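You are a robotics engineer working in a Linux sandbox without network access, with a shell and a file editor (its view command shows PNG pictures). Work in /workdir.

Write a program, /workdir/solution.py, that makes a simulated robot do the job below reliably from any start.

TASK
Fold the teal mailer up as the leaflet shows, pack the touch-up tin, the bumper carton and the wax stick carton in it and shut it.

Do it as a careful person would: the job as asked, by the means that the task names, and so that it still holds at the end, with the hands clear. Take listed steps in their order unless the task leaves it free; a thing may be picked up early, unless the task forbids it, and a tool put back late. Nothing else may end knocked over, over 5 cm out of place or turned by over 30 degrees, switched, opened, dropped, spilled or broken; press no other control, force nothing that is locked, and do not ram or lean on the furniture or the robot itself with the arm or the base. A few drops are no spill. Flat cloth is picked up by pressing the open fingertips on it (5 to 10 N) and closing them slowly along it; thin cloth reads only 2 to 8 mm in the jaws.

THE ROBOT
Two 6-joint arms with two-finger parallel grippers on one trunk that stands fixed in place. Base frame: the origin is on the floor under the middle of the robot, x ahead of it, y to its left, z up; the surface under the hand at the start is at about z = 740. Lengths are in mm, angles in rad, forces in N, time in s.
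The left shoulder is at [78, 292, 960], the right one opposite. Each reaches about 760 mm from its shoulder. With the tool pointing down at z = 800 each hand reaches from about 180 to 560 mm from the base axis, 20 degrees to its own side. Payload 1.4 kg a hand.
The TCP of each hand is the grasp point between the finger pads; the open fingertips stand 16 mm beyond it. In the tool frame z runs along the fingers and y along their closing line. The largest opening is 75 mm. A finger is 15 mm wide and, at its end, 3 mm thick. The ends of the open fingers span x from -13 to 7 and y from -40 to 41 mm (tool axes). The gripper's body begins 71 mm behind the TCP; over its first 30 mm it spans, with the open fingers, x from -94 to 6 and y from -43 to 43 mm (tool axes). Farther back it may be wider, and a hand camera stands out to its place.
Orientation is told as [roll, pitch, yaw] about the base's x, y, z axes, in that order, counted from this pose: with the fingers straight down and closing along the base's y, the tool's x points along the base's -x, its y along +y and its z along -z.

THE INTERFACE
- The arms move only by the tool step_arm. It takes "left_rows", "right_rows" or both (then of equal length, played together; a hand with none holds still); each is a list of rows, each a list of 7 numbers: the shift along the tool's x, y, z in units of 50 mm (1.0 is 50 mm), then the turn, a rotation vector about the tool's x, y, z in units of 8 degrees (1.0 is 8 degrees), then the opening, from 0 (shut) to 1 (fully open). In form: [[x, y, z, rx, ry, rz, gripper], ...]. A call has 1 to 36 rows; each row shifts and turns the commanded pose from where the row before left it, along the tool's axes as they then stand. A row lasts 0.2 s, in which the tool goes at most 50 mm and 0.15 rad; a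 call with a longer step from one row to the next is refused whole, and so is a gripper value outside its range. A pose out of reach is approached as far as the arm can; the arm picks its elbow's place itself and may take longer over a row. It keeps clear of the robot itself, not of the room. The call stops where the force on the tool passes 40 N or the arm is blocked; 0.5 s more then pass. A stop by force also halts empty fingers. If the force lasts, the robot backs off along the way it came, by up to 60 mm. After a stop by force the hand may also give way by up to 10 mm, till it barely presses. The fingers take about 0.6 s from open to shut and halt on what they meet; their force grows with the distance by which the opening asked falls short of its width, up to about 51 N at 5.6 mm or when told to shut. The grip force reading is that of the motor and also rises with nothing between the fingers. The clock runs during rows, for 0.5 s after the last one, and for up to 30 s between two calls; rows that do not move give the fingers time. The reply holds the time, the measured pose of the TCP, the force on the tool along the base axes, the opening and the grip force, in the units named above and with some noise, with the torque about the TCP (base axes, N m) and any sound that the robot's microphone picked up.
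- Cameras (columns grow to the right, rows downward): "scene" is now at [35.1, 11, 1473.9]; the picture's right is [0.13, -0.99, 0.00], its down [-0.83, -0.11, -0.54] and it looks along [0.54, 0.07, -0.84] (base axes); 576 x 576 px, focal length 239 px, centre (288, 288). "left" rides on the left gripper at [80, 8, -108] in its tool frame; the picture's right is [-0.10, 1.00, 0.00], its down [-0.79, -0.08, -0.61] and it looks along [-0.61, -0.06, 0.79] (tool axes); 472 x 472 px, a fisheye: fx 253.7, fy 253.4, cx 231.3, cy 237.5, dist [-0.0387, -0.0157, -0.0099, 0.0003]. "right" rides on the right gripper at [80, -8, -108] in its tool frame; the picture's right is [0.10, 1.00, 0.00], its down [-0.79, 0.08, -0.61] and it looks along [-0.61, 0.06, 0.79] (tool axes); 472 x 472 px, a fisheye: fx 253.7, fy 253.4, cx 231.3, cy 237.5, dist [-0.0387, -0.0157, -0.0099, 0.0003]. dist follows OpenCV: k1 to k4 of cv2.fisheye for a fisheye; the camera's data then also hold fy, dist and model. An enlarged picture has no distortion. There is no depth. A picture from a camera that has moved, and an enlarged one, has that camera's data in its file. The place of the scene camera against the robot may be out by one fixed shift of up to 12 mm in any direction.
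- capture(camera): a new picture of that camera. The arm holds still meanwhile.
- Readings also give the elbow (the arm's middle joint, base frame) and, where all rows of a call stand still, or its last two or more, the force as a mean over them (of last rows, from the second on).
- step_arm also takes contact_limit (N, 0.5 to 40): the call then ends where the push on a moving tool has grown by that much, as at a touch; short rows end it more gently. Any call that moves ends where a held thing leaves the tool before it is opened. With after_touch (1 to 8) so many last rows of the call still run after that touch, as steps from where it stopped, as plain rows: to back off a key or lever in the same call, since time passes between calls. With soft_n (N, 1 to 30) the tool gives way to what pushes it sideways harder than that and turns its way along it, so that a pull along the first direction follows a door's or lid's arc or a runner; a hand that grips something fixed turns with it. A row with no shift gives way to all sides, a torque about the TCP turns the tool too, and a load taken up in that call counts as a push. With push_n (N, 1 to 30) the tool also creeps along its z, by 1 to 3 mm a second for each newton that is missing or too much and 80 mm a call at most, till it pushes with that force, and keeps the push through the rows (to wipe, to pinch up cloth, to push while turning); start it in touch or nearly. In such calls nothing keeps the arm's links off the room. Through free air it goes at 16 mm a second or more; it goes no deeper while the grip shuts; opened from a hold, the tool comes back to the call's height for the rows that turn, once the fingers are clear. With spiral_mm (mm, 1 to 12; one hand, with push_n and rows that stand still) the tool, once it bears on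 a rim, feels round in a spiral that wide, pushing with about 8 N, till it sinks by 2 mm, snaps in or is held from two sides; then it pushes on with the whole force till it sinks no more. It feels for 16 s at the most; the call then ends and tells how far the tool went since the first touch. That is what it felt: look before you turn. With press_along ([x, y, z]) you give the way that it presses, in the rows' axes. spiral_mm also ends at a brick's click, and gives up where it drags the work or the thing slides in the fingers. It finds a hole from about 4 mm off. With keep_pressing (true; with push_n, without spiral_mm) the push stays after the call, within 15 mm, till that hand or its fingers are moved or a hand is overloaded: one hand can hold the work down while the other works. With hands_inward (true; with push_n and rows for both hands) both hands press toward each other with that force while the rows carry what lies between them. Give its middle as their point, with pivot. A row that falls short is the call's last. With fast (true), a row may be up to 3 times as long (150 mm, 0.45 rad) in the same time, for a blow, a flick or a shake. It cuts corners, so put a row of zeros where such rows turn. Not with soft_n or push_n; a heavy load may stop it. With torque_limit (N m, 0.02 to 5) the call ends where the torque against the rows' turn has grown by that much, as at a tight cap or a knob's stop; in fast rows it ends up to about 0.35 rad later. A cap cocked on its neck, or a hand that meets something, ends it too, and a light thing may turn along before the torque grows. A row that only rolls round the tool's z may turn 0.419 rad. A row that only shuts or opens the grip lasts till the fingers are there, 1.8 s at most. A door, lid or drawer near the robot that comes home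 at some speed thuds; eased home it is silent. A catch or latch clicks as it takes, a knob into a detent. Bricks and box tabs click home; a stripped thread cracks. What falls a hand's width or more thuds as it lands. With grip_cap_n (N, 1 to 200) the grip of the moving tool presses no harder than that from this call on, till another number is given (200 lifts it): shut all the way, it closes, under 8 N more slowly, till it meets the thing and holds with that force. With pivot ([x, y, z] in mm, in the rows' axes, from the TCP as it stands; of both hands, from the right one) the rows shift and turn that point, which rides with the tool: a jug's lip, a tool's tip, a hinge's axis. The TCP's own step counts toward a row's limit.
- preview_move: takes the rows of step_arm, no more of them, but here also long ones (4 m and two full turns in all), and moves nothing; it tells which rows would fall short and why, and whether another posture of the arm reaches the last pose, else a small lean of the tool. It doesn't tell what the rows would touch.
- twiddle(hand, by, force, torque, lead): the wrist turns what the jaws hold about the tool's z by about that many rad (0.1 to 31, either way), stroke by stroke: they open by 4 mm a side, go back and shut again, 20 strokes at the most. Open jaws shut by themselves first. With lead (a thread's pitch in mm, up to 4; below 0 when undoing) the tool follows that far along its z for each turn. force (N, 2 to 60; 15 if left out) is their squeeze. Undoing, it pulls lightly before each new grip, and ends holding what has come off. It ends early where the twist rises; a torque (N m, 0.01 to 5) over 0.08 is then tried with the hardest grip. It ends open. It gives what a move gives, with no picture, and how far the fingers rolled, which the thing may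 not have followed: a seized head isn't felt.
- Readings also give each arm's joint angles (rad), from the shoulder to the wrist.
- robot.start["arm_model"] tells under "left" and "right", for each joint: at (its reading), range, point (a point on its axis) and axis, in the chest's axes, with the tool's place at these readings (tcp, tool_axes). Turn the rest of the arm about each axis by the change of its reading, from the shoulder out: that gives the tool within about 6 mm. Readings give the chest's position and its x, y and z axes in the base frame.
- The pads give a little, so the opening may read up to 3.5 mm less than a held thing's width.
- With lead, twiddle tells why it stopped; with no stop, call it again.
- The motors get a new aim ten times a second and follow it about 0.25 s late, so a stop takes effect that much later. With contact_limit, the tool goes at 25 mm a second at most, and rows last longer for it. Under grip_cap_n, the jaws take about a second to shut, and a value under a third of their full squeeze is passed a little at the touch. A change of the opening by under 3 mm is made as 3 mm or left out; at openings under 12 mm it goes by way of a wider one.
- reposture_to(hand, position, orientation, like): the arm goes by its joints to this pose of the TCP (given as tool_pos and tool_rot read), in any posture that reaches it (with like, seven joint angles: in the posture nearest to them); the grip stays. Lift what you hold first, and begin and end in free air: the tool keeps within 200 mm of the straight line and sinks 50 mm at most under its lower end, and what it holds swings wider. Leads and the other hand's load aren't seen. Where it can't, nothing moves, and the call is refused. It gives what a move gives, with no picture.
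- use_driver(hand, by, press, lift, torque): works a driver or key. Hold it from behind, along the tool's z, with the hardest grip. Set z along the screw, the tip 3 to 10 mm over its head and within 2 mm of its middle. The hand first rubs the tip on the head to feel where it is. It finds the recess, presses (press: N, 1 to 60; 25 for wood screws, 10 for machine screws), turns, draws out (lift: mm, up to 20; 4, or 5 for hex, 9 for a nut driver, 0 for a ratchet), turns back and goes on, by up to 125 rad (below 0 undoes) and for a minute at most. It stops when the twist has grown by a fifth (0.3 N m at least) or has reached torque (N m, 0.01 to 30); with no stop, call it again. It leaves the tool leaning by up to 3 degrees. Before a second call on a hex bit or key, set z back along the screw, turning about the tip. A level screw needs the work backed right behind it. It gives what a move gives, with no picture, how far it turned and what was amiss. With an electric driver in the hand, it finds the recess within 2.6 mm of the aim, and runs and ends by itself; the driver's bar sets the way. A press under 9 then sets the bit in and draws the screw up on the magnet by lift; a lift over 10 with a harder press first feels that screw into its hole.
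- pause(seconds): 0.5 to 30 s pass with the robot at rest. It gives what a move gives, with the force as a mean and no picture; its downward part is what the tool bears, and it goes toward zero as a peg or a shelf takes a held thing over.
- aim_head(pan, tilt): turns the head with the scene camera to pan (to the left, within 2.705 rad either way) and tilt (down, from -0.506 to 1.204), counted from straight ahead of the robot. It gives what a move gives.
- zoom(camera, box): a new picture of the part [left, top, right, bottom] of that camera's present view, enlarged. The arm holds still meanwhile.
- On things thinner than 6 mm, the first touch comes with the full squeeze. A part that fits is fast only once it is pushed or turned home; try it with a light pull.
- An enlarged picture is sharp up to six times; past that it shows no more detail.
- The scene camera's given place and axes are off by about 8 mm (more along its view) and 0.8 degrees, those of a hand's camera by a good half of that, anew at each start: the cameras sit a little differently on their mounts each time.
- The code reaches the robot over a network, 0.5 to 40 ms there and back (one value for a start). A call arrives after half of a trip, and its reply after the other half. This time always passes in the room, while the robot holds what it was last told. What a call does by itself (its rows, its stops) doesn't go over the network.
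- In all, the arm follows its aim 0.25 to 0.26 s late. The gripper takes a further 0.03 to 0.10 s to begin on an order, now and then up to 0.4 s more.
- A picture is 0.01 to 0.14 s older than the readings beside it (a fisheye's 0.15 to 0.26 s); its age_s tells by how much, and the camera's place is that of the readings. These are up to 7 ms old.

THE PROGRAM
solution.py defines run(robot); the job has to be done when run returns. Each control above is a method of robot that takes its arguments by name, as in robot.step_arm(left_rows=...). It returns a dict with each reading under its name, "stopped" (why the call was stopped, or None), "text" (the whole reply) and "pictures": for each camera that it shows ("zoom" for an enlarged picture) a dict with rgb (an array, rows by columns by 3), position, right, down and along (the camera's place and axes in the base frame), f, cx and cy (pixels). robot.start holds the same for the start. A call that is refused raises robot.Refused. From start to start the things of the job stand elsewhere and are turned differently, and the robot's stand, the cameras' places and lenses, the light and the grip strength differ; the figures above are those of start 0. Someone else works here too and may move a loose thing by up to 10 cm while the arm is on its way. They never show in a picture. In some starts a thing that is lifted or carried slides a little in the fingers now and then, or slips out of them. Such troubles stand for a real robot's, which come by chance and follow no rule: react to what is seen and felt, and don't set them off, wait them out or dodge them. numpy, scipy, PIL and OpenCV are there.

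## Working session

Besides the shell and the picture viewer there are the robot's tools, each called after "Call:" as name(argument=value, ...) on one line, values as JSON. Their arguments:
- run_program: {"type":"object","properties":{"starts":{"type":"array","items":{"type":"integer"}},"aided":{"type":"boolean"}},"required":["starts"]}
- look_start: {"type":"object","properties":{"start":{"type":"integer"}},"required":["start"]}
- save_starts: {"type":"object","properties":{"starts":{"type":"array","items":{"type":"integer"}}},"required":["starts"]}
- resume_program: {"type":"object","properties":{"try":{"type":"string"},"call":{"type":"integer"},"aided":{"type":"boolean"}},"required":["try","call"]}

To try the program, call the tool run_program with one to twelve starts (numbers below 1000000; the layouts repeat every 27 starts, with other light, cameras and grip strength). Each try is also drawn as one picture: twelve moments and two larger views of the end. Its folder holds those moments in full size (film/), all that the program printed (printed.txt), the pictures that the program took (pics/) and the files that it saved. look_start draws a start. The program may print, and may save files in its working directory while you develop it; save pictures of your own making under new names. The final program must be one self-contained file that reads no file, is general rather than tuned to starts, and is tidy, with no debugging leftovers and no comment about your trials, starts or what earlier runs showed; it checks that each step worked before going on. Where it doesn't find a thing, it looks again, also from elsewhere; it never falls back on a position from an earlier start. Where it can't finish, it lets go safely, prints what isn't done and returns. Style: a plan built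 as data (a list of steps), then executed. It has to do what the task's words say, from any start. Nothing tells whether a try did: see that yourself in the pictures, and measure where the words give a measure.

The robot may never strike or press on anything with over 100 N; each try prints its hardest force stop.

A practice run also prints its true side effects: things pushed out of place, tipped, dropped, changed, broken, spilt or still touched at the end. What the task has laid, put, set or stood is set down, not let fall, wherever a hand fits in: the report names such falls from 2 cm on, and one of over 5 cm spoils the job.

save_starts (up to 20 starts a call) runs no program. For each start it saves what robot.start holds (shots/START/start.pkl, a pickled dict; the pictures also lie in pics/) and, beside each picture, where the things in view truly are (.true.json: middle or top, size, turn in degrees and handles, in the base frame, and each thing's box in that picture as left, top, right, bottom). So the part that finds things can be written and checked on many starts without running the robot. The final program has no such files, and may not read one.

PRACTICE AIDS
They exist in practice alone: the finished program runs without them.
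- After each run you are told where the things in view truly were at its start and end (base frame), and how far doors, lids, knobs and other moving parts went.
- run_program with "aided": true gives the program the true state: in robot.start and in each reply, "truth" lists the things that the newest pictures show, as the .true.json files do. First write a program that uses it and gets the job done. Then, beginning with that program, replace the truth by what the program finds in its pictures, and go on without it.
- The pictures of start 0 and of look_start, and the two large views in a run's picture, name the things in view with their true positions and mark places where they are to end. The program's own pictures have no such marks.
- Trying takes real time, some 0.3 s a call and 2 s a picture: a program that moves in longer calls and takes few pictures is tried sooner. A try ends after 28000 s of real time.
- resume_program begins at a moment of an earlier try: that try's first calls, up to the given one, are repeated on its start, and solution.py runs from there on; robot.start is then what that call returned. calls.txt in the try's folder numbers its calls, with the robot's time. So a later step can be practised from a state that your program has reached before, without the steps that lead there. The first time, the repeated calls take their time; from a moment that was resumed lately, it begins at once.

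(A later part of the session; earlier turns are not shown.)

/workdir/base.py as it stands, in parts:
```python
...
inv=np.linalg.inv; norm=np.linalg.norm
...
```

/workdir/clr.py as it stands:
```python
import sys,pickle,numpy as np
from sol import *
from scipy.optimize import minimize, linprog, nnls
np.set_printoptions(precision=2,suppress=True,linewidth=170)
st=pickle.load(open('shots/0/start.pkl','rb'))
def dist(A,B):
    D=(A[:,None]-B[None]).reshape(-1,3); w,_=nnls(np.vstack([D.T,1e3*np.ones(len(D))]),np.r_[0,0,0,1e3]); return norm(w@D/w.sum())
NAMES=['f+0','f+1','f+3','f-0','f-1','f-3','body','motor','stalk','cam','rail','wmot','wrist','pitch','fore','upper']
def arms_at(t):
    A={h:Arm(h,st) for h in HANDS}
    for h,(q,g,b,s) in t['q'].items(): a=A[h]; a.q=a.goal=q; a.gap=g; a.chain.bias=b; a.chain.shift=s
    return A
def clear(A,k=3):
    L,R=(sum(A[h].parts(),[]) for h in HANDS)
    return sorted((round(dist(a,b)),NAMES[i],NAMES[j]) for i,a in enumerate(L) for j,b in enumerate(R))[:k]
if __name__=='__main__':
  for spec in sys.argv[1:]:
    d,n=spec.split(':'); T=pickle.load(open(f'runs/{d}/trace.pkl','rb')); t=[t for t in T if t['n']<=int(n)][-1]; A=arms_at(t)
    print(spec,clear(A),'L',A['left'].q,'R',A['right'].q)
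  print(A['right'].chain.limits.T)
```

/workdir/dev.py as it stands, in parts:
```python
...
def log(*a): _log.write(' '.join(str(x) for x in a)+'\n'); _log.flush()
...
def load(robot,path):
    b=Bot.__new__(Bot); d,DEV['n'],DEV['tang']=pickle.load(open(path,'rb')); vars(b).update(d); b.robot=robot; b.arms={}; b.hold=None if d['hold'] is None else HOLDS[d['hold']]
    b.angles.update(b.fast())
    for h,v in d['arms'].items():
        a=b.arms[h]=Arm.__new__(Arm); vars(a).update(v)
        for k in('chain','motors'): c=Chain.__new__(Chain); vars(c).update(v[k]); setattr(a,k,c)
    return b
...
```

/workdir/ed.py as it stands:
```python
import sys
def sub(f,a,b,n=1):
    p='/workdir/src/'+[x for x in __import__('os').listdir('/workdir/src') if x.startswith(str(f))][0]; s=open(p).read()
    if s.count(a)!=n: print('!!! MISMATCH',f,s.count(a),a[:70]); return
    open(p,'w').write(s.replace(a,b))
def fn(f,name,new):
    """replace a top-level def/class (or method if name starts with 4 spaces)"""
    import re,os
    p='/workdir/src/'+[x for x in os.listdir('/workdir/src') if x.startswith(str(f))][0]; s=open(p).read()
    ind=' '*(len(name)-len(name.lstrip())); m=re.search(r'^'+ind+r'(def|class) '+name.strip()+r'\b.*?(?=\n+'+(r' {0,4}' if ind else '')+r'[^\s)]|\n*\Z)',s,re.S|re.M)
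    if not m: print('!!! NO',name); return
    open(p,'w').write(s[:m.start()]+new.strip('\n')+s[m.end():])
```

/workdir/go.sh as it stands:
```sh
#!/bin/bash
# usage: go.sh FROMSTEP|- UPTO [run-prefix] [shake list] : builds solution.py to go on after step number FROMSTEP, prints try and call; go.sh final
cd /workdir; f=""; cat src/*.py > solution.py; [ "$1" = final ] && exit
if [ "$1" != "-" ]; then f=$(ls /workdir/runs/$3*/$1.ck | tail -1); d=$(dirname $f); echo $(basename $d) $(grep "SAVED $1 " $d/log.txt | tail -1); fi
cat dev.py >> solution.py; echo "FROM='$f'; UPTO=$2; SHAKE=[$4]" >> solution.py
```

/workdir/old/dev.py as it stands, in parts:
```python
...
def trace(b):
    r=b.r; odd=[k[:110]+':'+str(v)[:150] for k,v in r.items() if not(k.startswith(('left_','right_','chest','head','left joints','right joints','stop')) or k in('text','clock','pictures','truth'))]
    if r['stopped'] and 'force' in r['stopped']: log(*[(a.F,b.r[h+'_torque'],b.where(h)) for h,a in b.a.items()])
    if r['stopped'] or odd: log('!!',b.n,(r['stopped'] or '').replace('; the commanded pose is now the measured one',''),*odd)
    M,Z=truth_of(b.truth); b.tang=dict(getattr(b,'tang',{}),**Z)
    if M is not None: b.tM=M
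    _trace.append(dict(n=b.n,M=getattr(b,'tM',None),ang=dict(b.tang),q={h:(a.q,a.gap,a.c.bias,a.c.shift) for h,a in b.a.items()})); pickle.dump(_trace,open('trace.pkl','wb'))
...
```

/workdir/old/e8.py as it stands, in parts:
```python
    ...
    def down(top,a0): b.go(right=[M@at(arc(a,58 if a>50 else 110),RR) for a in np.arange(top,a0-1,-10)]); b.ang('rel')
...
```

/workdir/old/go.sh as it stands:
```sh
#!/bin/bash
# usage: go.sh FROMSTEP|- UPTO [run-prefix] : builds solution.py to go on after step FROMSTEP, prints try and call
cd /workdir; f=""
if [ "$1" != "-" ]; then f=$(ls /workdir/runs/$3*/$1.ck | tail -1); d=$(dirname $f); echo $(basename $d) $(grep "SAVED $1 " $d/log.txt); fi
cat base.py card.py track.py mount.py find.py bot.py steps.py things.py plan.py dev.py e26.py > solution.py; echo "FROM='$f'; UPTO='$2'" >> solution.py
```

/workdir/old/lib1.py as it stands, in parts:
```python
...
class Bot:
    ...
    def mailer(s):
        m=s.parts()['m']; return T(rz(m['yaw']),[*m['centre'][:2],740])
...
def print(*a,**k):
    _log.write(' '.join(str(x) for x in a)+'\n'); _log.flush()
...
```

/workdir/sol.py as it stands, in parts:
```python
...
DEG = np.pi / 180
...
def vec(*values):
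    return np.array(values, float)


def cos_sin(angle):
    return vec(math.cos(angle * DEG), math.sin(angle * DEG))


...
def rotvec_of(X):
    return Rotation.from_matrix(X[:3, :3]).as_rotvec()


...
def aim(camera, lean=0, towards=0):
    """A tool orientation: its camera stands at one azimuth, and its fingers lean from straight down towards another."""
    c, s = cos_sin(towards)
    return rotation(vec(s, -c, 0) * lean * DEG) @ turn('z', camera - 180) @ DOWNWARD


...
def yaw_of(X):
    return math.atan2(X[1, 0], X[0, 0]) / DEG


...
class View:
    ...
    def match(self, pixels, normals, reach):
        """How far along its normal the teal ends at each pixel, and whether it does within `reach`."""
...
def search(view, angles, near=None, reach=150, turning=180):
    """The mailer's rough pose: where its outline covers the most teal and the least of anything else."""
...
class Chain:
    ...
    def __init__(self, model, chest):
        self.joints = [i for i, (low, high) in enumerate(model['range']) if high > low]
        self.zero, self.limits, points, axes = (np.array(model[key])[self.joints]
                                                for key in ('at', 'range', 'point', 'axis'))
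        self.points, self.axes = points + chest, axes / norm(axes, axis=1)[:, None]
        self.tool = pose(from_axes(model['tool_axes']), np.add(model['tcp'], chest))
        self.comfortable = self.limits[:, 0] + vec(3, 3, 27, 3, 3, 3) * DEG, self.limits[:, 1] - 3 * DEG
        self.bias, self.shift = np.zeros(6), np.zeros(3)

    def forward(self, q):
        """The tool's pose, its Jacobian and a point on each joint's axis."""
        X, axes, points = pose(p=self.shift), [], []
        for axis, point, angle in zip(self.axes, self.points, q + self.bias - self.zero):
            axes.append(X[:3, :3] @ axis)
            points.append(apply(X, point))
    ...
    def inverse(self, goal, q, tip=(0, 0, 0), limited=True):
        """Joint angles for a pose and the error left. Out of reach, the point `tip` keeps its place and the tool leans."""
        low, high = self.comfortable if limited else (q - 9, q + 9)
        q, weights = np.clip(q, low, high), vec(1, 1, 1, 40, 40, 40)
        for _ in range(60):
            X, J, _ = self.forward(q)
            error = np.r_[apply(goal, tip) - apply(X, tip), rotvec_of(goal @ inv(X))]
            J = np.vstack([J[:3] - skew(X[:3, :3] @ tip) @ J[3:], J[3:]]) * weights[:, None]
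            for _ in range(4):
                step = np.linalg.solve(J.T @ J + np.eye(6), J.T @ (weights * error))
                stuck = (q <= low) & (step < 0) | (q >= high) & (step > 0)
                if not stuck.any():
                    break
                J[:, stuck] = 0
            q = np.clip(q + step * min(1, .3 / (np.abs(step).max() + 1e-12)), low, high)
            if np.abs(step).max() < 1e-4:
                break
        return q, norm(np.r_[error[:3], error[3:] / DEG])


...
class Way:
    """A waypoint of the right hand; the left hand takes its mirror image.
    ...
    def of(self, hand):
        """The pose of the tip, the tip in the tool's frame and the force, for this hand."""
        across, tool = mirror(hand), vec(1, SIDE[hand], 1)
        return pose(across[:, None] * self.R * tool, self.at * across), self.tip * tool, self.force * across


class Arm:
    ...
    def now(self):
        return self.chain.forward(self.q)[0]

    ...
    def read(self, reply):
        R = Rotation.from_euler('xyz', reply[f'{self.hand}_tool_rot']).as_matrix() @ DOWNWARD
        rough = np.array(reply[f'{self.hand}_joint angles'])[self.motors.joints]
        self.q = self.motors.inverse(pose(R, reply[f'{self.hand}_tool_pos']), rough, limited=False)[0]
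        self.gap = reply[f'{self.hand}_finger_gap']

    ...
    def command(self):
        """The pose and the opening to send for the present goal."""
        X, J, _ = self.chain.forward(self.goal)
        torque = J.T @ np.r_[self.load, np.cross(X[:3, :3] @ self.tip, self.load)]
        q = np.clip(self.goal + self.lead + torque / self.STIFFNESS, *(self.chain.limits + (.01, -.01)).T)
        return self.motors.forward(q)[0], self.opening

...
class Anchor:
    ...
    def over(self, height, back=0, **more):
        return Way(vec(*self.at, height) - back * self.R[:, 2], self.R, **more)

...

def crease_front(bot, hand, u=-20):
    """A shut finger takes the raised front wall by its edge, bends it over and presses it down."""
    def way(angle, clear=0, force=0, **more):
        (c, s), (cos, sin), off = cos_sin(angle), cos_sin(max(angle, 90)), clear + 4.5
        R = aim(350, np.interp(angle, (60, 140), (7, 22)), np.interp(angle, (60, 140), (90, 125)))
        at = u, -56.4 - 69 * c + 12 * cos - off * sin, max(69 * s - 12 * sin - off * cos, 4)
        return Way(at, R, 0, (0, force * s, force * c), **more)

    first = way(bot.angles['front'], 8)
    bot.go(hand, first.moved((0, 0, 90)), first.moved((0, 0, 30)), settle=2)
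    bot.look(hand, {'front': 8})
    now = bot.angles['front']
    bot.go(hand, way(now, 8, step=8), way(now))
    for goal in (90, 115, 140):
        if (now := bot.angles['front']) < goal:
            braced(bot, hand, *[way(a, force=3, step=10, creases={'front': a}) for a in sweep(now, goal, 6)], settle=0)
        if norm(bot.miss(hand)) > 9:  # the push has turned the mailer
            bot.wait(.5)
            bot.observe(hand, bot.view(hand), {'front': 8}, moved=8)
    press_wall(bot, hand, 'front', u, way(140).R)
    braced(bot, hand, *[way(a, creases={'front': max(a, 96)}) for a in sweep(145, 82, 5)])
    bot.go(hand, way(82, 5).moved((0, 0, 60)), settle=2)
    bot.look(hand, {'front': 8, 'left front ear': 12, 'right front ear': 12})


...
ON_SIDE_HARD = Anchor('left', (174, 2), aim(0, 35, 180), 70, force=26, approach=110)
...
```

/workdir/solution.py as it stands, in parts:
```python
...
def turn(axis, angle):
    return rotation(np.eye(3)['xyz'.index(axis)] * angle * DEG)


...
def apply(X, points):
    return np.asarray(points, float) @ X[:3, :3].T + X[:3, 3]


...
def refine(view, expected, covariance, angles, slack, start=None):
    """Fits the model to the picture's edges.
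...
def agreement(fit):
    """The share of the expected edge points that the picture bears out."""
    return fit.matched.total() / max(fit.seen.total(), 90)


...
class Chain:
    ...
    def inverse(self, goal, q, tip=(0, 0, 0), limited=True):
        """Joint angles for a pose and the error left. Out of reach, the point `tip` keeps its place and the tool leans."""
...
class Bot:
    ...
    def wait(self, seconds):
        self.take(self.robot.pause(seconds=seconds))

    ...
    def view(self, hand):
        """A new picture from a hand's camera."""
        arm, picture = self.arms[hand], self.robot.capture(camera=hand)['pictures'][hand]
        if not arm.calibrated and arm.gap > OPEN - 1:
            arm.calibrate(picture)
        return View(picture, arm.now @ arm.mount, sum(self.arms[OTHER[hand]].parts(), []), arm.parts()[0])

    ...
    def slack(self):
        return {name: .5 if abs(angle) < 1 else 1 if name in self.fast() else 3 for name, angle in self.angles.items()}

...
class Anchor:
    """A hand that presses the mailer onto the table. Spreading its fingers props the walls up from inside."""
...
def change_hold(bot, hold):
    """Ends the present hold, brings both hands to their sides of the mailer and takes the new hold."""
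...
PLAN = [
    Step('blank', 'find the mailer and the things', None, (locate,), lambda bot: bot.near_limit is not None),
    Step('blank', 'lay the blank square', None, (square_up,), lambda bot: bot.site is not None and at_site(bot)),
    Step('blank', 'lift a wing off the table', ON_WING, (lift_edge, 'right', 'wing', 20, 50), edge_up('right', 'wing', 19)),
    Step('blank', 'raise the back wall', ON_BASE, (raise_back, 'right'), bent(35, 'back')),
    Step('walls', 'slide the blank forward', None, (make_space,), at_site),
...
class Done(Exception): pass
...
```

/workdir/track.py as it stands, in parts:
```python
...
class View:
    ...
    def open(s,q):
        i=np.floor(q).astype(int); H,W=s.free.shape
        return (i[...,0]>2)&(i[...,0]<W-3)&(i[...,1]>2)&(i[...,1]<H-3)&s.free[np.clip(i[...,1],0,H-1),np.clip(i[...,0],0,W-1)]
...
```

Call:
resume_program(try="122_start78", call=618, aided=true)

```text
start 78: the program ran to its end; ended at 1056 s after 14 calls; force stops 0; side effects: kit box flap is still touched; picture: runs/123_start78/film.png
truly, at the start (base frame, mm): teal mailer middle [254.0, 54.0, 741.0], turned -100.0 degrees; touch-up tin middle [521.0, 254.0, 751.0], turned 54.0 degrees; teal mailer inside top [258.0, 54.0, 743.0], turned -100.0 degrees; bumper carton middle [402.0, -210.0, 750.0], turned 1.0 degrees; wax stick carton middle [487.0, -387.0, 749.0], turned -123.0 degrees; teal mailer right back ear middle [320.0, -85.0, 741.0], turned to 0.0 degrees (shut 90.0, open 0.0); teal mailer right lid wing middle [410.0, -94.0, 741.0], turned to 0.0 degrees (shut 90.0, open 0.0); teal mailer right inner wall middle [215.0, -155.0, 741.0], turned to 0.0 degrees (shut 90.0, open 0.0); teal mailer right wall top middle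 [222.0, -118.0, 741.0], turned to 0.0 degrees (shut 90.0, open 0.0); teal mailer right outer wall middle [229.0, -81.0, 741.0], turned to -0.0 degrees (shut 90.0, open 0.0); teal mailer back wall middle [344.0, 38.0, 741.0], turned to -0.0 degrees (shut 90.0, open 0.0); teal mailer front wall middle [165.0, 71.0, 741.0], turned to -0.0 degrees (shut 90.0, open 0.0); teal mailer left outer wall middle [279.0, 190.0, 741.0], turned to -0.0 degrees (shut 90.0, open 0.0); teal mailer left back ear middle [365.0, 161.0, 741.0], turned to 0.0 degrees (shut 90.0, open 0.0); teal mailer left front ear middle [189.0, 194.0, 741.0], turned to -0.0 degrees (shut 90.0, open 0.0); teal mailer left wall top middle [286.0, 227.0, 741.0], turned to 0.0 degrees (shut 90.0, open 0.0)
truly, at the end (base frame, mm): teal mailer middle [423.0, -3.0, 742.0], turned -83.0 degrees; touch-up tin middle [422.0, 48.0, 754.0], turned 61.0 degrees; teal mailer inside top [427.0, -2.0, 743.0], turned -83.0 degrees; bumper carton middle [432.0, -14.0, 753.0], turned 8.0 degrees; wax stick carton middle [425.0, -64.0, 753.0], turned -172.0 degrees; teal mailer tuck flap middle [483.0, 5.0, 951.0], turned to 0.8 degrees (shut 90.0, open 0.0); teal mailer right lid wing middle [497.0, -112.0, 865.0], turned to -2.9 degrees (shut 90.0, open 0.0); teal mailer left lid wing middle [445.0, 90.0, 866.0], turned to 96.8 degrees (shut 90.0, open 0.0); teal mailer lid middle [481.0, 5.0, 865.0], turned to -0.8 degrees (shut 90.0, open 0.0); teal mailer right wall top middle [436.0, -102.0, 811.0], turned to 80.6 degrees (shut 90.0, open 0.0); teal mailer right outer wall middle [436.0, -105.0, 776.0], turned to 89.7 degrees (shut 90.0, open 0.0); teal mailer left wall top middle [410.0, 97.0, 811.0], turned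 to 81.0 degrees (shut 90.0, open 0.0); teal mailer right inner wall middle [435.0, -98.0, 778.0], turned to 98.7 degrees (shut 90.0, open 0.0); teal mailer back wall middle [480.0, 4.0, 776.0], turned to 89.4 degrees (shut 90.0, open 0.0); teal mailer left back ear middle [442.0, 100.0, 775.0], turned to 89.5 degrees (shut 90.0, open 0.0); teal mailer left inner wall middle [411.0, 93.0, 778.0], turned to 98.3 degrees (shut 90.0, open 0.0)
truly, parts that move: teal mailer right back ear turns from 90 (shut) to 0 (open) degrees: 0 at the start, -75.3 to 166.5 on the way, 89.5 at the end; teal mailer right lid wing turns from 90 (shut) to 0 (open) degrees: 0 at the start, -22.5 to 48.3 on the way, -2.9 at the end; teal mailer right inner wall turns from 90 (shut) to 0 (open) degrees: 0 at the start, -0.2 to 106 on the way, 98.7 at the end; teal mailer right wall top turns from 90 (shut) to 0 (open) degrees: 0 at the start, -1.4 to 99.1 on the way, 80.6 at the end; teal mailer right outer wall turns from 90 (shut) to 0 (open) degrees: -0 at the start, -0.4 to 90.5 on the way, 89.7 at the end; teal mailer back wall turns from 90 (shut) to 0 (open) degrees: -0 at the start, -0 to 161.5 on the way, 89.4 at the end; teal mailer front wall turns from 90 (shut) to 0 (open) degrees: -0 at the start, -0 to 162.4 on the way, 89.4 at the end; teal mailer left outer wall turns from 90 (shut) to 0 (open) degrees: -0 at the start, -2.8 to 90.4 on the way, 89.7 at the end
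```

```bash
cd /workdir && cut -c1-400 runs/123*/log.txt
```

```text
== 25 fold the right wing in
[619] change_hold:3 back=89 bum[432,-14,753]8 front=89 lbe=90 lfe=90 li=98 lo=90 lt=81 lw=97 lid=-2 m[423,-3]-83 rbe=90 rfe=90 ri=99 ro=90 rt=81 rw=-3 tou[422,48,754]61 tuck=2 wax[425,-64,753]-172 | l [228,-22,190] e[-2,8,0] g0
RAW clock: 1037.6
left_tool_pos: [368.3, 226.8, 948.9]
left_tool_rot: [-0.502, -0.231, -0.279]
left_wrist_force: [-5.4, -1.8, -2.4]
left_torque: [0.06, -0.02, 0.08]
left_finger_gap: 0.0
left_gripper_force: 41.7
left_joint angles: [-0.003, 0.251, 0.0, 1.723, 1.1, 1.026, -0.325]
left_elbow: [146.0, 300.1, 1216.0]
right_tool_pos: [523.2, -106.1, 1050.6]
right_tool_rot: [-0.377, -0.712, 1.969]
right_wrist_force: [6.0, 2.8, 1.0]
right_torque: [0.02, -0.49, -0.11]
right_finger_gap: 40.2
right_gripper_force: 0.1
right_joint angles: [0.244, 0.698, 0.0, 0.689, 1.386, 0.853, -1.445]
right_elbow: [244.1, -254.1, 1162.0]
right joints allow a turn about the tool's z of: [0.175, -0.524]
chest position: [0.1, 0.1, 960.2]
chest axes: [[1.0, 0.0, 0.0], [0.0, 1.0, 0.0], [0.0, 0.0, 1.0]]
head pan, tilt: [-0.098, 1.145]
q [ 14.   39.9  39.8  79.3  48.9 -82.8] goal [ 14.1  40.7  38.4  85.   49.1 -82.9] lead [-0.5 -1.9  1.   0.8 -1.3 -0.8] cmd [ 13.6  38.8  39.4  85.8  47.8 -83.7]
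[620] release:1 wax[425,-64,752]-172 | r [119,82,284] e[-2,20,4] g40
[621] change_hold:6  | l [230,-29,191] e[0,1,1] g0
[622] take:1  | l [151,-71,171] e[1,-1,1] g50
[623] see l take:2 324 0.85  [ 1.4  0.9 -0.3]
[627] take:3  | l [49,58,193] e[-1,-1,-3] g14
[628] take:4 lid=-1 wax[425,-64,753]-172 | l [50,59,193] e[0,0,-2] g2
[629] take:7  | l [51,59,192] e[1,-1,-4] g2
RAW clock: 1055.2
left_tool_pos: [475.2, 64.3, 947.9]
left_tool_rot: [-0.085, -0.709, -1.356]
left_wrist_force: [-1.6, 0.1, 7.5]
left_mean force: [-0.84, -0.76, 8.07]
left_torque: [0.41, 0.09, 0.04]
left_finger_gap: 2.1
left_gripper_force: 54.0
left_joint angles: [0.37, 0.581, 0.0, 1.265, 0.934, 0.941, -0.901]
left_elbow: [214.0, 240.2, 1181.1]
right_tool_pos: [568.3, -182.2, 887.9]
right_tool_rot: [0.915, -0.552, 0.27]
right_wrist_force: [-12.5, 4.9, -3.5]
right_mean force: [-13.07, 5.59, -4.24]
right_torque: [-0.18, -1.43, 0.03]
right_finger_gap: 0.0
right_gripper_force: 40.6
right_joint angles: [-0.026, 1.203, 0.0, 0.548, 1.25, 0.553, -0.492]
right_elbow: [325.9, -306.9, 1055.0]
right joints allow a turn about the tool's z of: [2.618, -1.571]
chest position: [0.0, 0.1, 960.2]
chest axes: [[1.0, 0.0, 0.0001], [0.0, 1.0, 0.0], [-0.0001, 0.0, 1.0]]
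head pan, tilt: [-0.098, 1.145]
q [ -1.5  68.8  31.6  71.4  31.6 -28.2] goal [ -1.9  67.   31.9  85.   31.9 -28. ] lead [ 0.5  1.5 -1.1  0.9 -1.5  0.8] cmd [ -1.4  68.5  30.8  85.9  30.4 -27.2]
[630] fold_flap:12  | r [187,120,135] e[3,42,-25] g0
[631] see r fold_flap:13 14 0.07 REJECTED [0. 0. 0.]
[632] see r fold_flap:13 52 0.19 REJECTED [0. 0. 0.]
TROUBLE 25 the mailer is not as expected
```

```bash
cd /workdir && awk '/^== 8 /{p=1} /^== 9 /{p=0} p' runs/122_start73/log.txt | cut -c1-210 | head -40; for d in runs/12[0-2]*; do echo -n "$(basename $d) "; awk '/^== 8 /{p=1} /^(== 9 |RECOV)/{if(p)exit} p' $d/log.txt | grep -o 'm\[[-0-9,]*\]-[0-9]*\| front=[0-9]*' | tr '\n' ' '; echo; done
```

```text
== 8 crease the front wall
[160] change_hold:3 back=81 | r [233,-26,187] e[3,4,-3] g0
[161] release:1  | l [209,1,91] e[-1,1,1] g50
[162] change_hold:6  | r [232,-31,188] e[2,-1,-2] g0
[163] take:1  | l [238,1,88] e[1,-1,-2] g68
[164] see l take:2 250 0.94  [ 1.4  5.  -0.7]
[165] take:3  | l [187,0,17] e[-1,-2,-3] g68
[166] see l take:4 204 0.91  [ 1.2  1.2 -0.3]
[167] take:5  | l [177,0,6] e[-1,-2,-2] g68
[168] take:9 m[414,-3]-90 | l [179,-7,-3] e[5,-9,-5] g71 Fl33
[169] crease_front:9  | r [-21,-138,39] e[-1,-4,-3] g0 Fl33
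[170] see r crease_front:10 119 0.97  [ 4.  -0.1 -0.9]
[171] crease_front:12  | r [-16,-127,10] e[4,-1,-3] g0 Fl32
[172] crease_front:15 front=76 m[424,-5]-87 | r [-8,-67,55] e[12,-6,-2] g0 Fl29
[174] see r crease_front:18 160 0.94  [ -8.8 -14.   -1.1]
[175] crease_front:15 front=95 m[443,-9]-81 | r [-10,-42,50] e[10,-6,-3] g0 Fl32
[177] see r crease_front:18 172 0.75  [-10.6 -15.   -0.6] rbe:-44/-41
[178] crease_front:15 front=108 m[464,-10]-75 | r [-11,-30,35] e[9,-15,-5] g0
[180] see r crease_front:18 49 0.29 REJECTED [0. 0. 0.] front:140/109 rbe:-44/-41
[181] press_wall:12 front=105 m[465,-10]-75 | r [-6,-45,-6] e[14,-35,-38] g0
[182] press_wall:14  | r [-6,-46,-6] e[14,-37,-37] g0
[183] press_wall:14  | r [-6,-46,-7] e[14,-38,-37] g0
[184] press_wall:14  | r [-7,-46,-7] e[13,-38,-38] g0
[185] press_wall:14 m[466,-10]-75 | r [-7,-47,-7] e[13,-39,-38] g0
[187] press_wall:19 front=101 lt=1 m[467,-10]-74t1 | r [-10,-38,21] e[10,-25,-15] g0
[188] crease_front:20 front=67 lt=-0 m[467,-10]-74 | r [-20,-72,55] e[0,-2,-2] g0
[189] crease_front:21 front=61 | r [-21,-75,118] e[-1,1,2] g0
[190] see r crease_front:22 123 0.43 REJECTED [0. 0. 0.] front:96/61 rbe:-44/-41
[191] see r crease_front:22 124 0.42 REJECTED [0. 0. 0.] front:96/61 rbe:-44/-41
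TROUBLE 8 the mailer is not as expected
RECOVER
[192] withdraw:8  | r [7,336,226] e[0,-1,0] g0
[193] withdraw:6 m[468,-10]-74 | l [165,408,6] e[-3,4,5] g75
[194] withdraw:8 m[467,-10]-74 | l [227,396,93] e[0,-1,-1] g75
[195] let_go:14  | l [430,208,208] e[0,-2,-2] g75
[197] let_go:14  | r [431,209,207] e[1,-1,-3] g0
[199] survey:2  | l [429,209,208] e[-1,-1,-2] g75 | r [430,209,208] e[0,-1,-2] g0
[202] locate_mailer:9  | l [185,378,179] e[-3,-2,-1] g75 | r [211,378,180] e[-1,-2,0] g75
[204] see l locate_mailer:15 198 0.74  [-2.6 14.4  2. ] front:101/61 rbe:-22/-41
[204] see r locate_mailer:15 206 0.77  [1.7 2.4 1.7] front:101/61 lid:4/-1
120_start60  front=86  front=133  front=150  front=159  front=162  front=139  front=97 
120_start61  front=87 m[394,-3]-91  front=135  front=150  front=162  front=141  front=96 
120_start62  front=22  front=69 m[429,-1]-85  front=101 m[431,-2]-85  front=105 m[438,-2]-83  front=99 m[442,-2]-82  front=61 m[442,-2]-82 
120_start63  front=87  front=135  front=150  front=161  front=142  front=96 
120_start64  front=87 m[406,-1]-90  front=135  front=150  front=159  front=162  front=143  front=97 
120_start65  front=21  front=77 m[415,-1]-88  front=124 m[416,-1]-88  front=146  front=150  front=152  front=131  front=94 
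120_start66  front=85 m[406,4]-90  front=130  front=149 m[407,4]-90  front=157  front=162  front=138  front=97 
120_start67  front=86 m[398,4]-90  front=134  front=150  front=158  front=162  front=140  front=97 
121_start61 m[395,-3]-91 m[395,-4]-91  front=86 m[395,-4]-90  front=108  front=135  front=150  front=161  front=163  front=143  front=97 
121_start62  front=22  front=82 m[420,2]-87  front=100  front=128  front=148 m[421,2]-87  front=153  front=162  front=137  front=96 
121_start64  front=86  front=109  front=134  front=150  front=159  front=162  front=140  front=97 
121_start68  front=88  front=111  front=134  front=150  front=160  front=142  front=96 
121_start69  front=83 m[408,-3]-91  front=113  front=135  front=150  front=160  front=162  front=143  front=97 
121_start70  front=86 m[404,-7]-90  front=110  front=134  front=151  front=162  front=141  front=96 
121_start71 m[401,3]-89  front=84  front=109  front=134  front=150  front=158  front=162  front=140  front=97 
121_start72  front=85 m[402,-4]-91  front=108  front=132  front=149  front=157  front=162  front=140  front=97 
122_start73 m[414,-3]-90  front=76 m[424,-5]-87  front=95 m[443,-9]-81  front=108 m[464,-10]-75  front=105 m[465,-10]-75 m[466,-10]-75  front=101 m[467,-10]-74  front=67 m[467,-10]-74  front=61 
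122_start74  front=84 m[416,-2]-91  front=109  front=134  front=149  front=155  front=162  front=140  front=97 
122_start75  front=86 m[409,-2]-90  front=109  front=134  front=150  front=162  front=142  front=96 
122_start76  front=82  front=107  front=134  front=150  front=157  front=162  front=142  front=97 
122_start77  front=85 m[397,-4]-91  front=108  front=133  front=150  front=159  front=162  front=138  front=97 
122_start78 m[416,0]-90  front=78 m[419,-1]-89  front=94 m[437,-5]-84  front=103 m[457,-6]-78  front=145 m[459,-6]-77  front=148  front=150  front=132  front=91 m[463,-6]-76 
122_start79  front=83 m[412,-1]-89  front=105  front=132  front=149  front=155  front=162  front=140 m[413,-1]-89  front=96 m[412,-1]-89 
122_start80  front=85  front=105 m[418,-1]-88  front=131  front=149  front=156  front=162  front=137  front=97 
```

```bash
cd /workdir && cat > /tmp/q5.py <<'EOF'
import sys,glob,pickle,re,os; sys.path.insert(0,'/workdir')
from clr import *
np.set_printoptions(precision=1,suppress=True,linewidth=170)
for d in sorted(glob.glob('runs/12[0-2]_*')):
    T={t['n']:t for t in pickle.load(open(d+'/trace.pkl','rb'))}
    txt=open(d+'/log.txt').read(); s=txt[txt.index('== 8 '):]
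    m=re.search(r'\[(\d+)\] take:9.*?(e\[.*?\]) g(\d+)(.*)',s); n=int(m[1])
    n2=int(re.findall(r'\[(\d+)\] crease_front:15',s)[0])
    out=[]
    for k in (max(x for x in T if x<n),n,n2):
        t=T[k]; a=arms_at(t)['left']
        X,_,_=ON_SIDE_HARD.over(2).of('left'); W=t['M']@X
        out.append(np.degrees(t['M'][:3,:3].T@rotvec_of(a.now@inv(W))))
    yaw=[yaw_of(T[k]['M']) for k in sorted(T) if n<=k<=n+14]
    print(d[5:],m[2],m[3],m[4],*out,'turn',round(max(yaw)-yaw[0]),'bias',np.degrees(T[n]['q']['left'][2]),'clear',clear(arms_at(T[n2+2 if n2+2 in T else n2]),1))
EOF
python /tmp/q5.py
```

```text
120_start60 e[5,-8,-5] 44  Fl29 [-0.3 -0.1  0.3] [-1.5  0.9  0.4] [-2.1  1.1  0.5] turn 0 bias [-0.3 -0.   0.2  0.2  0.8  3.1] clear [(58, 'f-3', 'body')]
120_start61 e[7,-8,-5] 44  Fl30 [-0.1  0.1 -0.2] [-1.3  1.2  0.5] [-1.3  1.2 -0.2] turn 0 bias [-0.2 -0.1  0.1 -1.5  1.8 -0.7] clear [(62, 'f-3', 'body')]
120_start62 e[4,-7,-6] 44  [-0.8 -0.3 -0.3] [-1.9  1.   0.5] [-2.1  1.3 -7. ] turn 9 bias [-0.3 -0.6  1.4  2.2  0.4 -1.3] clear [(69, 'f-3', 'rail')]
120_start63 e[3,-6,-5] 44  [-0.3  0.3  0.8] [-1.1  1.1  1.1] [-1.3  1.2  1.3] turn 0 bias [-1.2  0.3 -0.2  6.  -1.   1.1] clear [(57, 'f-3', 'body')]
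120_start64 e[5,-8,-7] 44  [-0.1 -0.   0.2] [-1.4  1.   0.6] [-1.6  1.1  0.7] turn 0 bias [-0.1  0.   0.1  2.6  0.2 -2. ] clear [(58, 'body', 'body')]
120_start65 e[6,-9,-5] 44  Fl30 [-0.5  0.2 -1.2] [-1.8  1.2 -0.5] [-2.1  1.3 -4.5] turn 3 bias [ 0.6 -0.2  0.8 -0.3  1.2 -2.2] clear [(59, 'f-3', 'body')]
120_start66 e[3,-6,-5] 44  [-0.3 -0.4 -0.8] [-1.3  0.8 -0.3] [-1.8  1.  -0.6] turn 0 bias [ 0.2 -0.4  1.  -0.8  1.2 -2.3] clear [(60, 'f-3', 'body')]
120_start67 e[7,-7,-4] 44  Fl31 [-0.3 -0.2 -0.5] [-1.5  1.   0.4] [-1.6  1.3 -0.4] turn 0 bias [-0.1 -0.3  0.2 -2.9 -0.7 -0.9] clear [(63, 'f-3', 'body')]
121_start61 e[6,-7,-5] 71  Fl31 [-0.4  0.  -0.4] [-1.3  1.2  0.1] [-1.6  1.2  0.2] turn 0 bias [-0.2 -0.   0.1 -1.6  1.8 -0.8] clear [(63, 'f-3', 'body')]
121_start62 e[5,-9,-6] 71  Fl29 [-0.3  0.2  0.3] [-1.4  1.4  0.8] [-1.4  1.7 -3.3] turn 3 bias [-0.1 -0.3  1.1  2.3  0.4 -1.2] clear [(61, 'f-3', 'body')]
121_start64 e[6,-6,-6] 71  Fl29 [-0.3 -0.  -0.1] [-1.5  1.   0.8] [-2.   1.2  1.1] turn 0 bias [-0.1 -0.   0.1  2.6  0.2 -2. ] clear [(64, 'f-3', 'body')]
121_start68 e[4,-9,-5] 71  [-0.2  0.1  0.5] [-1.3  1.1  0.7] [-1.8  1.2  0.9] turn 0 bias [-0.7 -0.1  0.   2.  -1.3  1.8] clear [(61, 'f-3', 'body')]
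121_start69 e[7,-8,-6] 68  Fl30 [-0.4  0.2 -0.3] [-1.4  1.4  0.4] [-2.   1.5  0.6] turn 0 bias [ 0.3 -0.  -0.2  1.6  3.3  0.7] clear [(61, 'body', 'f+3')]
121_start70 e[5,-8,-6] 71  [-0.4  0.1  0.9] [-2.   1.   1.8] [-2.4  1.1  1. ] turn 1 bias [-1.2 -0.2  0.6  3.1 -1.1  2.3] clear [(62, 'f-3', 'body')]
121_start71 e[5,-8,-5] 69  Fl30 [-0.3  0.2 -1. ] [-1.9  1.3  0.1] [-2.6  1.4  0.1] turn 0 bias [ 0.1 -0.4  0.2 -1.  -1.2  5.8] clear [(61, 'f-3', 'body')]
121_start72 e[8,-7,-5] 70  Fl29 [-0.3  0.  -0.3] [-1.3  1.1 -0. ] [-0.9  1.2  0.3] turn 0 bias [ 0.4 -0.1  0.1 -0.6  1.6 -3.1] clear [(63, 'f-3', 'body')]
122_start73 e[5,-9,-5] 71  Fl33 [-0.4  0.  -1. ] [-1.4  0.8 -0.1] [-1.6  1.1 -4.8] turn 15 bias [ 0.3 -0.4  0.3 -0.2  0.4  3.8] clear [(63, 'body', 'body')]
122_start74 e[4,-10,-7] 71  [-0.6  0.2 -0.4] [-1.8  1.  -0.1] [-2.2  1.2 -0.1] turn 0 bias [ 0.1 -0.   0.4  2.2 -0.7  1.7] clear [(61, 'f-3', 'body')]
122_start75 e[5,-8,-6] 71  Fl31 [-0.5  0.1  0.3] [-1.7  1.   0.8] [-2.   1.4 -0.5] turn 1 bias [-0.5 -0.1  0.2  1.4 -0.7 -4. ] clear [(63, 'f-3', 'body')]
122_start76 e[7,-8,-6] 70  Fl30 [-0.5  0.1 -0.1] [-1.8  1.1  0.4] [-2.3  1.3  0.5] turn 0 bias [ 0.1 -0.2 -0.1  1.1  0.5  1.4] clear [(62, 'f-3', 'body')]
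122_start77 e[6,-7,-5] 70  Fl30 [-0.2  0.  -0.1] [-1.2  1.1  0.5] [-1.5  1.2  0.7] turn 0 bias [ 0.2 -0.3  0.3 -0.3  3.2  0.1] clear [(63, 'f-3', 'body')]
122_start78 e[5,-8,-6] 71  Fl30 [-0.3  0.1 -1.2] [-1.3  1.4 -0.9] [-1.8  1.6 -2.4] turn 13 bias [ 0.7  0.2 -0.5 -0.2  1.5 -2.8] clear [(62, 'body', 'f-3')]
122_start79 e[7,-7,-6] 71  [-0.3  0.1 -0.3] [-1.5  1.4  1.1] [-1.8  1.6 -0. ] turn 1 bias [ 0.5 -0.1  0.   1.2  1.7  0.7] clear [(63, 'f-3', 'body')]
122_start80 e[4,-8,-5] 70  [-0.5  0.1 -0.2] [-1.3  0.9  0. ] [-1.9  1.   0.3] turn 3 bias [-0.4  0.   0.   0.9 -1.3 -0.2] clear [(64, 'body', 'f+3')]
```

```bash
cd /workdir; cat > /tmp/q6.py <<'EOF'
import sys,glob,pickle,re,os; sys.path.insert(0,'/workdir')
from clr import *
d=sys.argv[1]; st_=sys.argv[2]
T={t['n']:t for t in pickle.load(open(glob.glob('runs/'+d+'*')[0]+'/trace.pkl','rb'))}
txt=open(glob.glob('runs/'+d+'*')[0]+'/log.txt').read(); s=txt[txt.index(f'== {st_} '):]; s=s[:s.index('SAVED')]
for l in s.split('\n'):
    m=re.match(r'\[(\d+)\] (\w+:\d+)',l)
    if m and int(m[1]) in T: print(l[:110].ljust(110),clear(arms_at(T[int(m[1])]),1))
EOF
python /tmp/q6.py 122_start80 8
```

```text
[188] change_hold:3 back=82 | r [233,-24,189] e[3,6,-1] g0                                                     [(375, 'pitch', 'body')]
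[189] release:1  | l [209,1,92] e[-1,1,2] g50                                                                  [(376, 'pitch', 'body')]
[190] change_hold:6  | r [231,-29,191] e[1,1,1] g0                                                             [(398, 'f-3', 'body')]
[191] take:1  | l [238,0,90] e[1,-2,0] g70                                                                     [(426, 'body', 'body')]
[193] take:3  | l [186,-2,19] e[-2,-4,-1] g70                                                                  [(392, 'body', 'f+0')]
[195] take:5  | l [178,0,8] e[0,-2,0] g70                                                                      [(384, 'body', 'f+0')]
[196] take:9  | l [178,-6,-3] e[4,-8,-5] g70                                                                   [(384, 'body', 'f+0')]
[197] crease_front:9  | r [-18,-138,42] e[2,-4,-1] g0                                                          [(63, 'f-3', 'body')]
[199] crease_front:12  | r [-14,-125,15] e[6,0,2] g0                                                           [(55, 'f-3', 'body')]
[200] crease_front:15 front=85 | r [-17,-63,65] e[3,-2,8] g0                                                   [(64, 'body', 'f+3')]
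[203] crease_front:15 front=105 m[418,-1]-88 | r [-15,-41,55] e[5,-4,1] g0                                     [(62, 'body', 'body')]
[204] crease_front:15 front=131 | r [-16,-18,42] e[4,-2,2] g0                                                  [(63, 'body', 'body')]
[205] press_wall:12 front=149 lfe=-28 rfe=-28 | r [-16,-10,25] e[4,-1,-7] g0                                   [(58, 'f-3', 'body')]
[206] press_wall:14 front=156 lfe=-52 rfe=-52 | r [-16,-7,20] e[4,1,-11] g0                                    [(57, 'f-3', 'body')]
[207] press_wall:14 front=162 lfe=-76 rfe=-76 | r [-16,-6,14] e[4,2,-17] g0                                    [(57, 'f-3', 'body')]
[209] press_wall:19 front=137 lfe=-43 rfe=-43 | r [-20,-16,40] e[0,-3,3] g0                                    [(59, 'body', 'body')]
[210] crease_front:20 front=97 | r [-21,-73,57] e[-1,-3,1] g0                                                  [(57, 'body', 'body')]
[211] crease_front:21  | r [-22,-77,122] e[-2,-1,6] g0                                                         [(94, 'body', 'f+3')]
```

```bash
cd /workdir && cat > /tmp/e3.py <<'EOF'
from ed import *
sub(4, """        self.comfortable = self.limits[:, 0] + vec(3, 3, 27, 3, 3, 3) * DEG, self.limits[:, 1] - 3 * DEG
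        self.bias, self.shift = np.zeros(6), np.zeros(3)
""", """        self.bias, self.shift = np.zeros(6), np.zeros(3)

    def span(self, below, above):
        \"\"\"The readings between which the joints stay so many degrees from their stops, as read and in truth.\"\"\"
        low, high = self.limits.T
        return low + below * DEG - np.minimum(self.bias, 0), high - above * DEG - np.maximum(self.bias, 0)
""")
sub(4, "low, high = self.comfortable if limited else (q - 9, q + 9)", "low, high = self.span(vec(3, 3, 27, 3, 3, 3), 3) if limited else (q - 9, q + 9)")
sub(4, "*(self.chain.limits + (.01, -.01)).T)", "*self.chain.span(.6, .6))")
sub(5, """def crease_front(bot, hand, u=-20):
    \"\"\"A shut finger takes the raised front wall by its edge, bends it over and presses it down.\"\"\"
    def way(angle, clear=0, force=0, **more):
        (c, s), (cos, sin), off = cos_sin(angle), cos_sin(max(angle, 90)), clear + 4.5
        R = aim(350, np.interp(angle, (60, 140), (7, 22)), np.interp(angle, (60, 140), (90, 125)))
        at = u, -56.4 - 69 * c + 12 * cos - off * sin, max(69 * s - 12 * sin - off * cos, 4)
        return Way(at, R, 0, (0, force * s, force * c), **more)
""", """def crease_front(bot, hand, u=-48):
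    \"\"\"A shut finger takes the raised front wall by its edge, bends it over and presses it down.

    The finger works near the holding hand and bears down as it pushes, or the mailer would turn round that hand.
    \"\"\"
    def way(angle, clear=0, force=0, **more):
        (c, s), (cos, sin), off = cos_sin(angle), cos_sin(max(angle, 90)), clear + 4.5
        R = aim(350, np.interp(angle, (60, 140), (14, 25)), np.interp(angle, (60, 140), (150, 133)))
        at = u, -56.4 - 69 * c + 12 * cos - off * sin, max(69 * s - 12 * sin - off * cos, 4)
        return Way(at, R, 0, force * vec(0, s, c - np.interp(angle, (45, 85, 140), (0, 1.1, .7))), **more)
""")
EOF
python /tmp/e3.py && ./go.sh 7 8 122_start73
```

```text
122_start73 SAVED 7 159
```

Call:
resume_program(try="122_start73", call=159, aided=true)

```text
start 73: the program ran to its end; ended at 338 s after 30 calls; force stops 0; side effects: kit box left roll is still touched; kit box left inner is still touched; picture: runs/124_start73/film.png
truly, at the start (base frame, mm): teal mailer middle [380.0, -76.0, 741.0], turned -77.0 degrees; touch-up tin middle [512.0, 192.0, 751.0], turned -6.0 degrees; teal mailer inside top [384.0, -75.0, 743.0], turned -77.0 degrees; bumper carton middle [563.0, -361.0, 750.0], turned 154.0 degrees; wax stick carton middle [676.0, -259.0, 749.0], turned 6.0 degrees; teal mailer right front ear middle [322.0, -219.0, 741.0], turned to -0.0 degrees (shut 90.0, open 0.0); teal mailer left front ear middle [264.0, 25.0, 741.0], turned to -0.0 degrees (shut 90.0, open 0.0); teal mailer right outer wall middle [412.0, -211.0, 741.0], turned to -0.0 degrees (shut 90.0, open 0.0); teal mailer left outer wall middle [348.0, 58.0, 741.0], turned to -0.0 degrees (shut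 90.0, open 0.0); teal mailer left wall top middle [339.0, 95.0, 741.0], turned to 0.0 degrees (shut 90.0, open 0.0); teal mailer right wall top middle [421.0, -247.0, 741.0], turned to 0.0 degrees (shut 90.0, open 0.0); teal mailer left inner wall middle [331.0, 131.0, 741.0], turned to 0.0 degrees (shut 90.0, open 0.0); teal mailer front wall middle [292.0, -97.0, 741.0], turned to 0.0 degrees (shut 90.0, open 0.0); teal mailer right inner wall middle [429.0, -284.0, 741.0], turned to 0.0 degrees (shut 90.0, open 0.0); teal mailer right back ear middle [496.0, -177.0, 741.0], turned to 0.0 degrees (shut 90.0, open 0.0); teal mailer left back ear middle [438.0, 66.0, 741.0], turned to 0.0 degrees (shut 90.0, open 0.0)
truly, at the end (base frame, mm): teal mailer middle [448.0, -10.0, 742.0], turned -80.0 degrees; touch-up tin middle [563.0, 312.0, 751.0], turned 12.0 degrees; teal mailer inside top [452.0, -9.0, 743.0], turned -80.0 degrees; wax stick carton middle [676.0, -259.0, 749.0], turned 6.0 degrees; teal mailer left wall top middle [418.0, 164.0, 741.0], turned to -1.0 degrees (shut 90.0, open 0.0); teal mailer left inner wall middle [412.0, 200.0, 741.0], turned to 1.1 degrees (shut 90.0, open 0.0); teal mailer left outer wall middle [425.0, 126.0, 742.0], turned to -0.0 degrees (shut 90.0, open 0.0); teal mailer left front ear middle [360.0, 97.0, 776.0], turned to -38.6 degrees (shut 90.0, open 0.0); teal mailer left back ear middle [504.0, 121.0, 772.0], turned to -40.7 degrees (shut 90.0, open 0.0); teal mailer front wall middle [395.0, -19.0, 776.0], turned to 95.4 degrees (shut 90.0, open 0.0); teal mailer left lid wing middle [503.0, 119.0, 864.0], turned to 0.0 degrees (shut 90.0, open 0.0); teal mailer lid middle [523.0, 3.0, 864.0], turned to -0.8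 degrees (shut 90.0, open 0.0); teal mailer back wall middle [509.0, 1.0, 776.0], turned to 81.4 degrees (shut 90.0, open 0.0); teal mailer tuck flap middle [537.0, 6.0, 949.0], turned to 0.1 degrees (shut 90.0, open 0.0); teal mailer right front ear middle [400.0, -139.0, 776.0], turned to -38.6 degrees (shut 90.0, open 0.0); teal mailer right lid wing middle [534.0, -113.0, 865.0], turned to 18.5 degrees (shut 90.0, open 0.0)
truly, parts that move: teal mailer right front ear turns from 90 (shut) to 0 (open) degrees: -0 at the start, -74.4 to 0.1 on the way, -38.6 at the end; teal mailer left front ear turns from 90 (shut) to 0 (open) degrees: -0 at the start, -74.4 to 0.5 on the way, -38.6 at the end; teal mailer right outer wall turns from 90 (shut) to 0 (open) degrees: -0 at the start, -0.2 to 2.5 on the way, 0.1 at the end; teal mailer left outer wall turns from 90 (shut) to 0 (open) degrees: -0 at the start, -3.1 to 2.5 on the way, -0 at the end; teal mailer left wall top turns from 90 (shut) to 0 (open) degrees: 0 at the start, -1.1 to 1.4 on the way, -1 at the end; teal mailer right wall top turns from 90 (shut) to 0 (open) degrees: 0 at the start, -0.1 to 0.3 on the way, -0.1 at the end; teal mailer left inner wall turns from 90 (shut) to 0 (open) degrees: 0 at the start, 0 to 1.8 on the way, 1.1 at the end; teal mailer front wall turns from 90 (shut) to 0 (open) degrees: 0 at the start, 0 to 161.6 on the way, 95.4 at the end
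```

```bash
cd /workdir && cat src/*.py > sol.py; cut -c1-200 runs/124*/log.txt; python /tmp/q6.py 124 8 | tail -12 | cut -c1-30,110-; ./go.sh 7 8 122_start78
```

```text
== 8 crease the front wall
[160] change_hold:3 back=81 bum[563,-361,750]154 front=20 lbe=-41 li=1 m[414,-2]-90 rbe=-41 rw=18 tou[563,312,751]12 wax[676,-259,749]6 | r [233,-26,186] e[3,4,-4] g0
[161] release:1  | l [210,1,90] e[0,1,0] g50
[162] change_hold:6  | r [231,-31,188] e[1,-1,-2] g0
[163] take:1  | l [238,0,87] e[1,-2,-3] g68
[164] see l take:2 248 0.93  [1.5 6.  0.2]
[165] take:3  | l [187,0,17] e[-1,-2,-4] g68
[166] see l take:4 208 0.91  [ 1.4 -0.2 -1.2]
[167] take:5  | l [177,0,6] e[0,-2,-2] g68
[168] take:9 m[414,-3]-90 | l [178,-6,-3] e[4,-8,-5] g71 Fl33
[169] crease_front:12  | r [-47,-138,39] e[1,-4,-2] g0 Fl32
[170] see r crease_front:13 129 0.96  [ 4.3 -0.6 -1.2]
[171] crease_front:15  | r [-44,-126,8] e[4,-1,-4] g0 Fl33
[172] crease_front:18 front=78 m[417,-4]-89 | r [-40,-71,53] e[8,-10,-4] g0 Fl31
[174] see r crease_front:21 156 0.76  [-5.5 -4.3 -1.1]
[175] crease_front:18 front=96 lt=-1 m[428,-7]-86 | r [-39,-48,41] e[9,-12,-13] g0 Fl31
[177] see r crease_front:21 152 0.75  [-6.7 -8.   0.9]
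[178] crease_front:18 front=119 m[440,-9]-82 | r [-37,-34,28] e[11,-18,-12] g0
[180] see r crease_front:21 153 0.83  [-4.6 -8.9  0.6] front:140/121
[181] press_wall:12 front=146 lfe=-19 m[441,-9]-82 rfe=-19 | r [-43,-34,15] e[5,-24,-18] g0
[182] press_wall:14 front=149 lfe=-28 rfe=-28 | r [-44,-34,12] e[4,-25,-18] g0
[183] press_wall:14 front=151 lfe=-36 rfe=-36 | r [-44,-33,11] e[4,-25,-19] g0
[184] press_wall:14 front=156 lfe=-54 rfe=-54 | r [-43,-34,8] e[5,-25,-23] g0
[186] press_wall:19 front=138 lfe=-39 rfe=-39 | r [-44,-32,26] e[4,-19,-10] g0
[187] crease_front:23 front=95 m[448,-10]-80 | r [-47,-72,52] e[1,-2,-4] g0
[188] crease_front:24  | r [-48,-75,117] e[0,0,1] g0
[189] see r crease_front:25 214 0.85  [-1.9 -3.6 -1. ]
SAVED 8 189
[169] crease_front:12  | r [-4  [(63, 'f-3', 'body')]
[171] crease_front:15  | r [-4  [(45, 'f-3', 'body')]
[172] crease_front:18 front=78  [(58, 'body', 'f-3')]
[175] crease_front:18 front=96  [(51, 'f-3', 'f+3')]
[178] crease_front:18 front=11  [(48, 'f-3', 'body')]
[181] press_wall:12 front=146   [(45, 'f-3', 'body')]
[182] press_wall:14 front=149   [(45, 'f-3', 'body')]
[183] press_wall:14 front=151   [(45, 'f-3', 'body')]
[184] press_wall:14 front=156   [(45, 'f-3', 'body')]
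[186] press_wall:19 front=138   [(48, 'f-3', 'body')]
[187] crease_front:23 front=95  [(54, 'body', 'f-3')]
[188] crease_front:24  | r [-4  [(91, 'rail', 'f-3')]
122_start78 SAVED 7 214
```

```bash
cd /workdir && ./go.sh 7 8 122_start73 && cat >> solution.py <<'EOF'
def test(b):
    for tilt in (0,3,-3,6):
        A=Anchor('left',(174,2),turn('x',tilt)@aim(0,35,180),70,force=26,approach=110)
        change_hold(b,A); b.wait(1); r=DEV['r']; a=b.arms['left']
        log('TILT',tilt,'F',r['left_wrist_force'],'T',r['left_torque'],'rot',np.degrees(b.mailer[:3,:3].T@rotvec_of(a.now@inv(a.wanted))),'dq',(a.q-a.goal)/DEG,'cmd',(a.motors.inverse(a.sent,a.q,limited=False)[0]-a.goal)/DEG)
        v=b.view('left'); f=refine(v,inv(v.pose)@b.mailer,np.diag(np.repeat([8,4*DEG],3)**2),b.angles,b.slack())
        T=inv(a.mount@f.pose); log('  cam tips',*[apply(T,(2,s*a.gap/2,16)) for s in (1,-1)],'read',*[apply(inv(b.mailer)@a.now,(2,s*a.gap/2,16)) for s in (1,-1)],agreement(f))
    raise Done()
PLAN[8]=PLAN[8]._replace(work=(test,),hold=PLAN[7].hold)
EOF
```

```text
122_start73 SAVED 7 159
```

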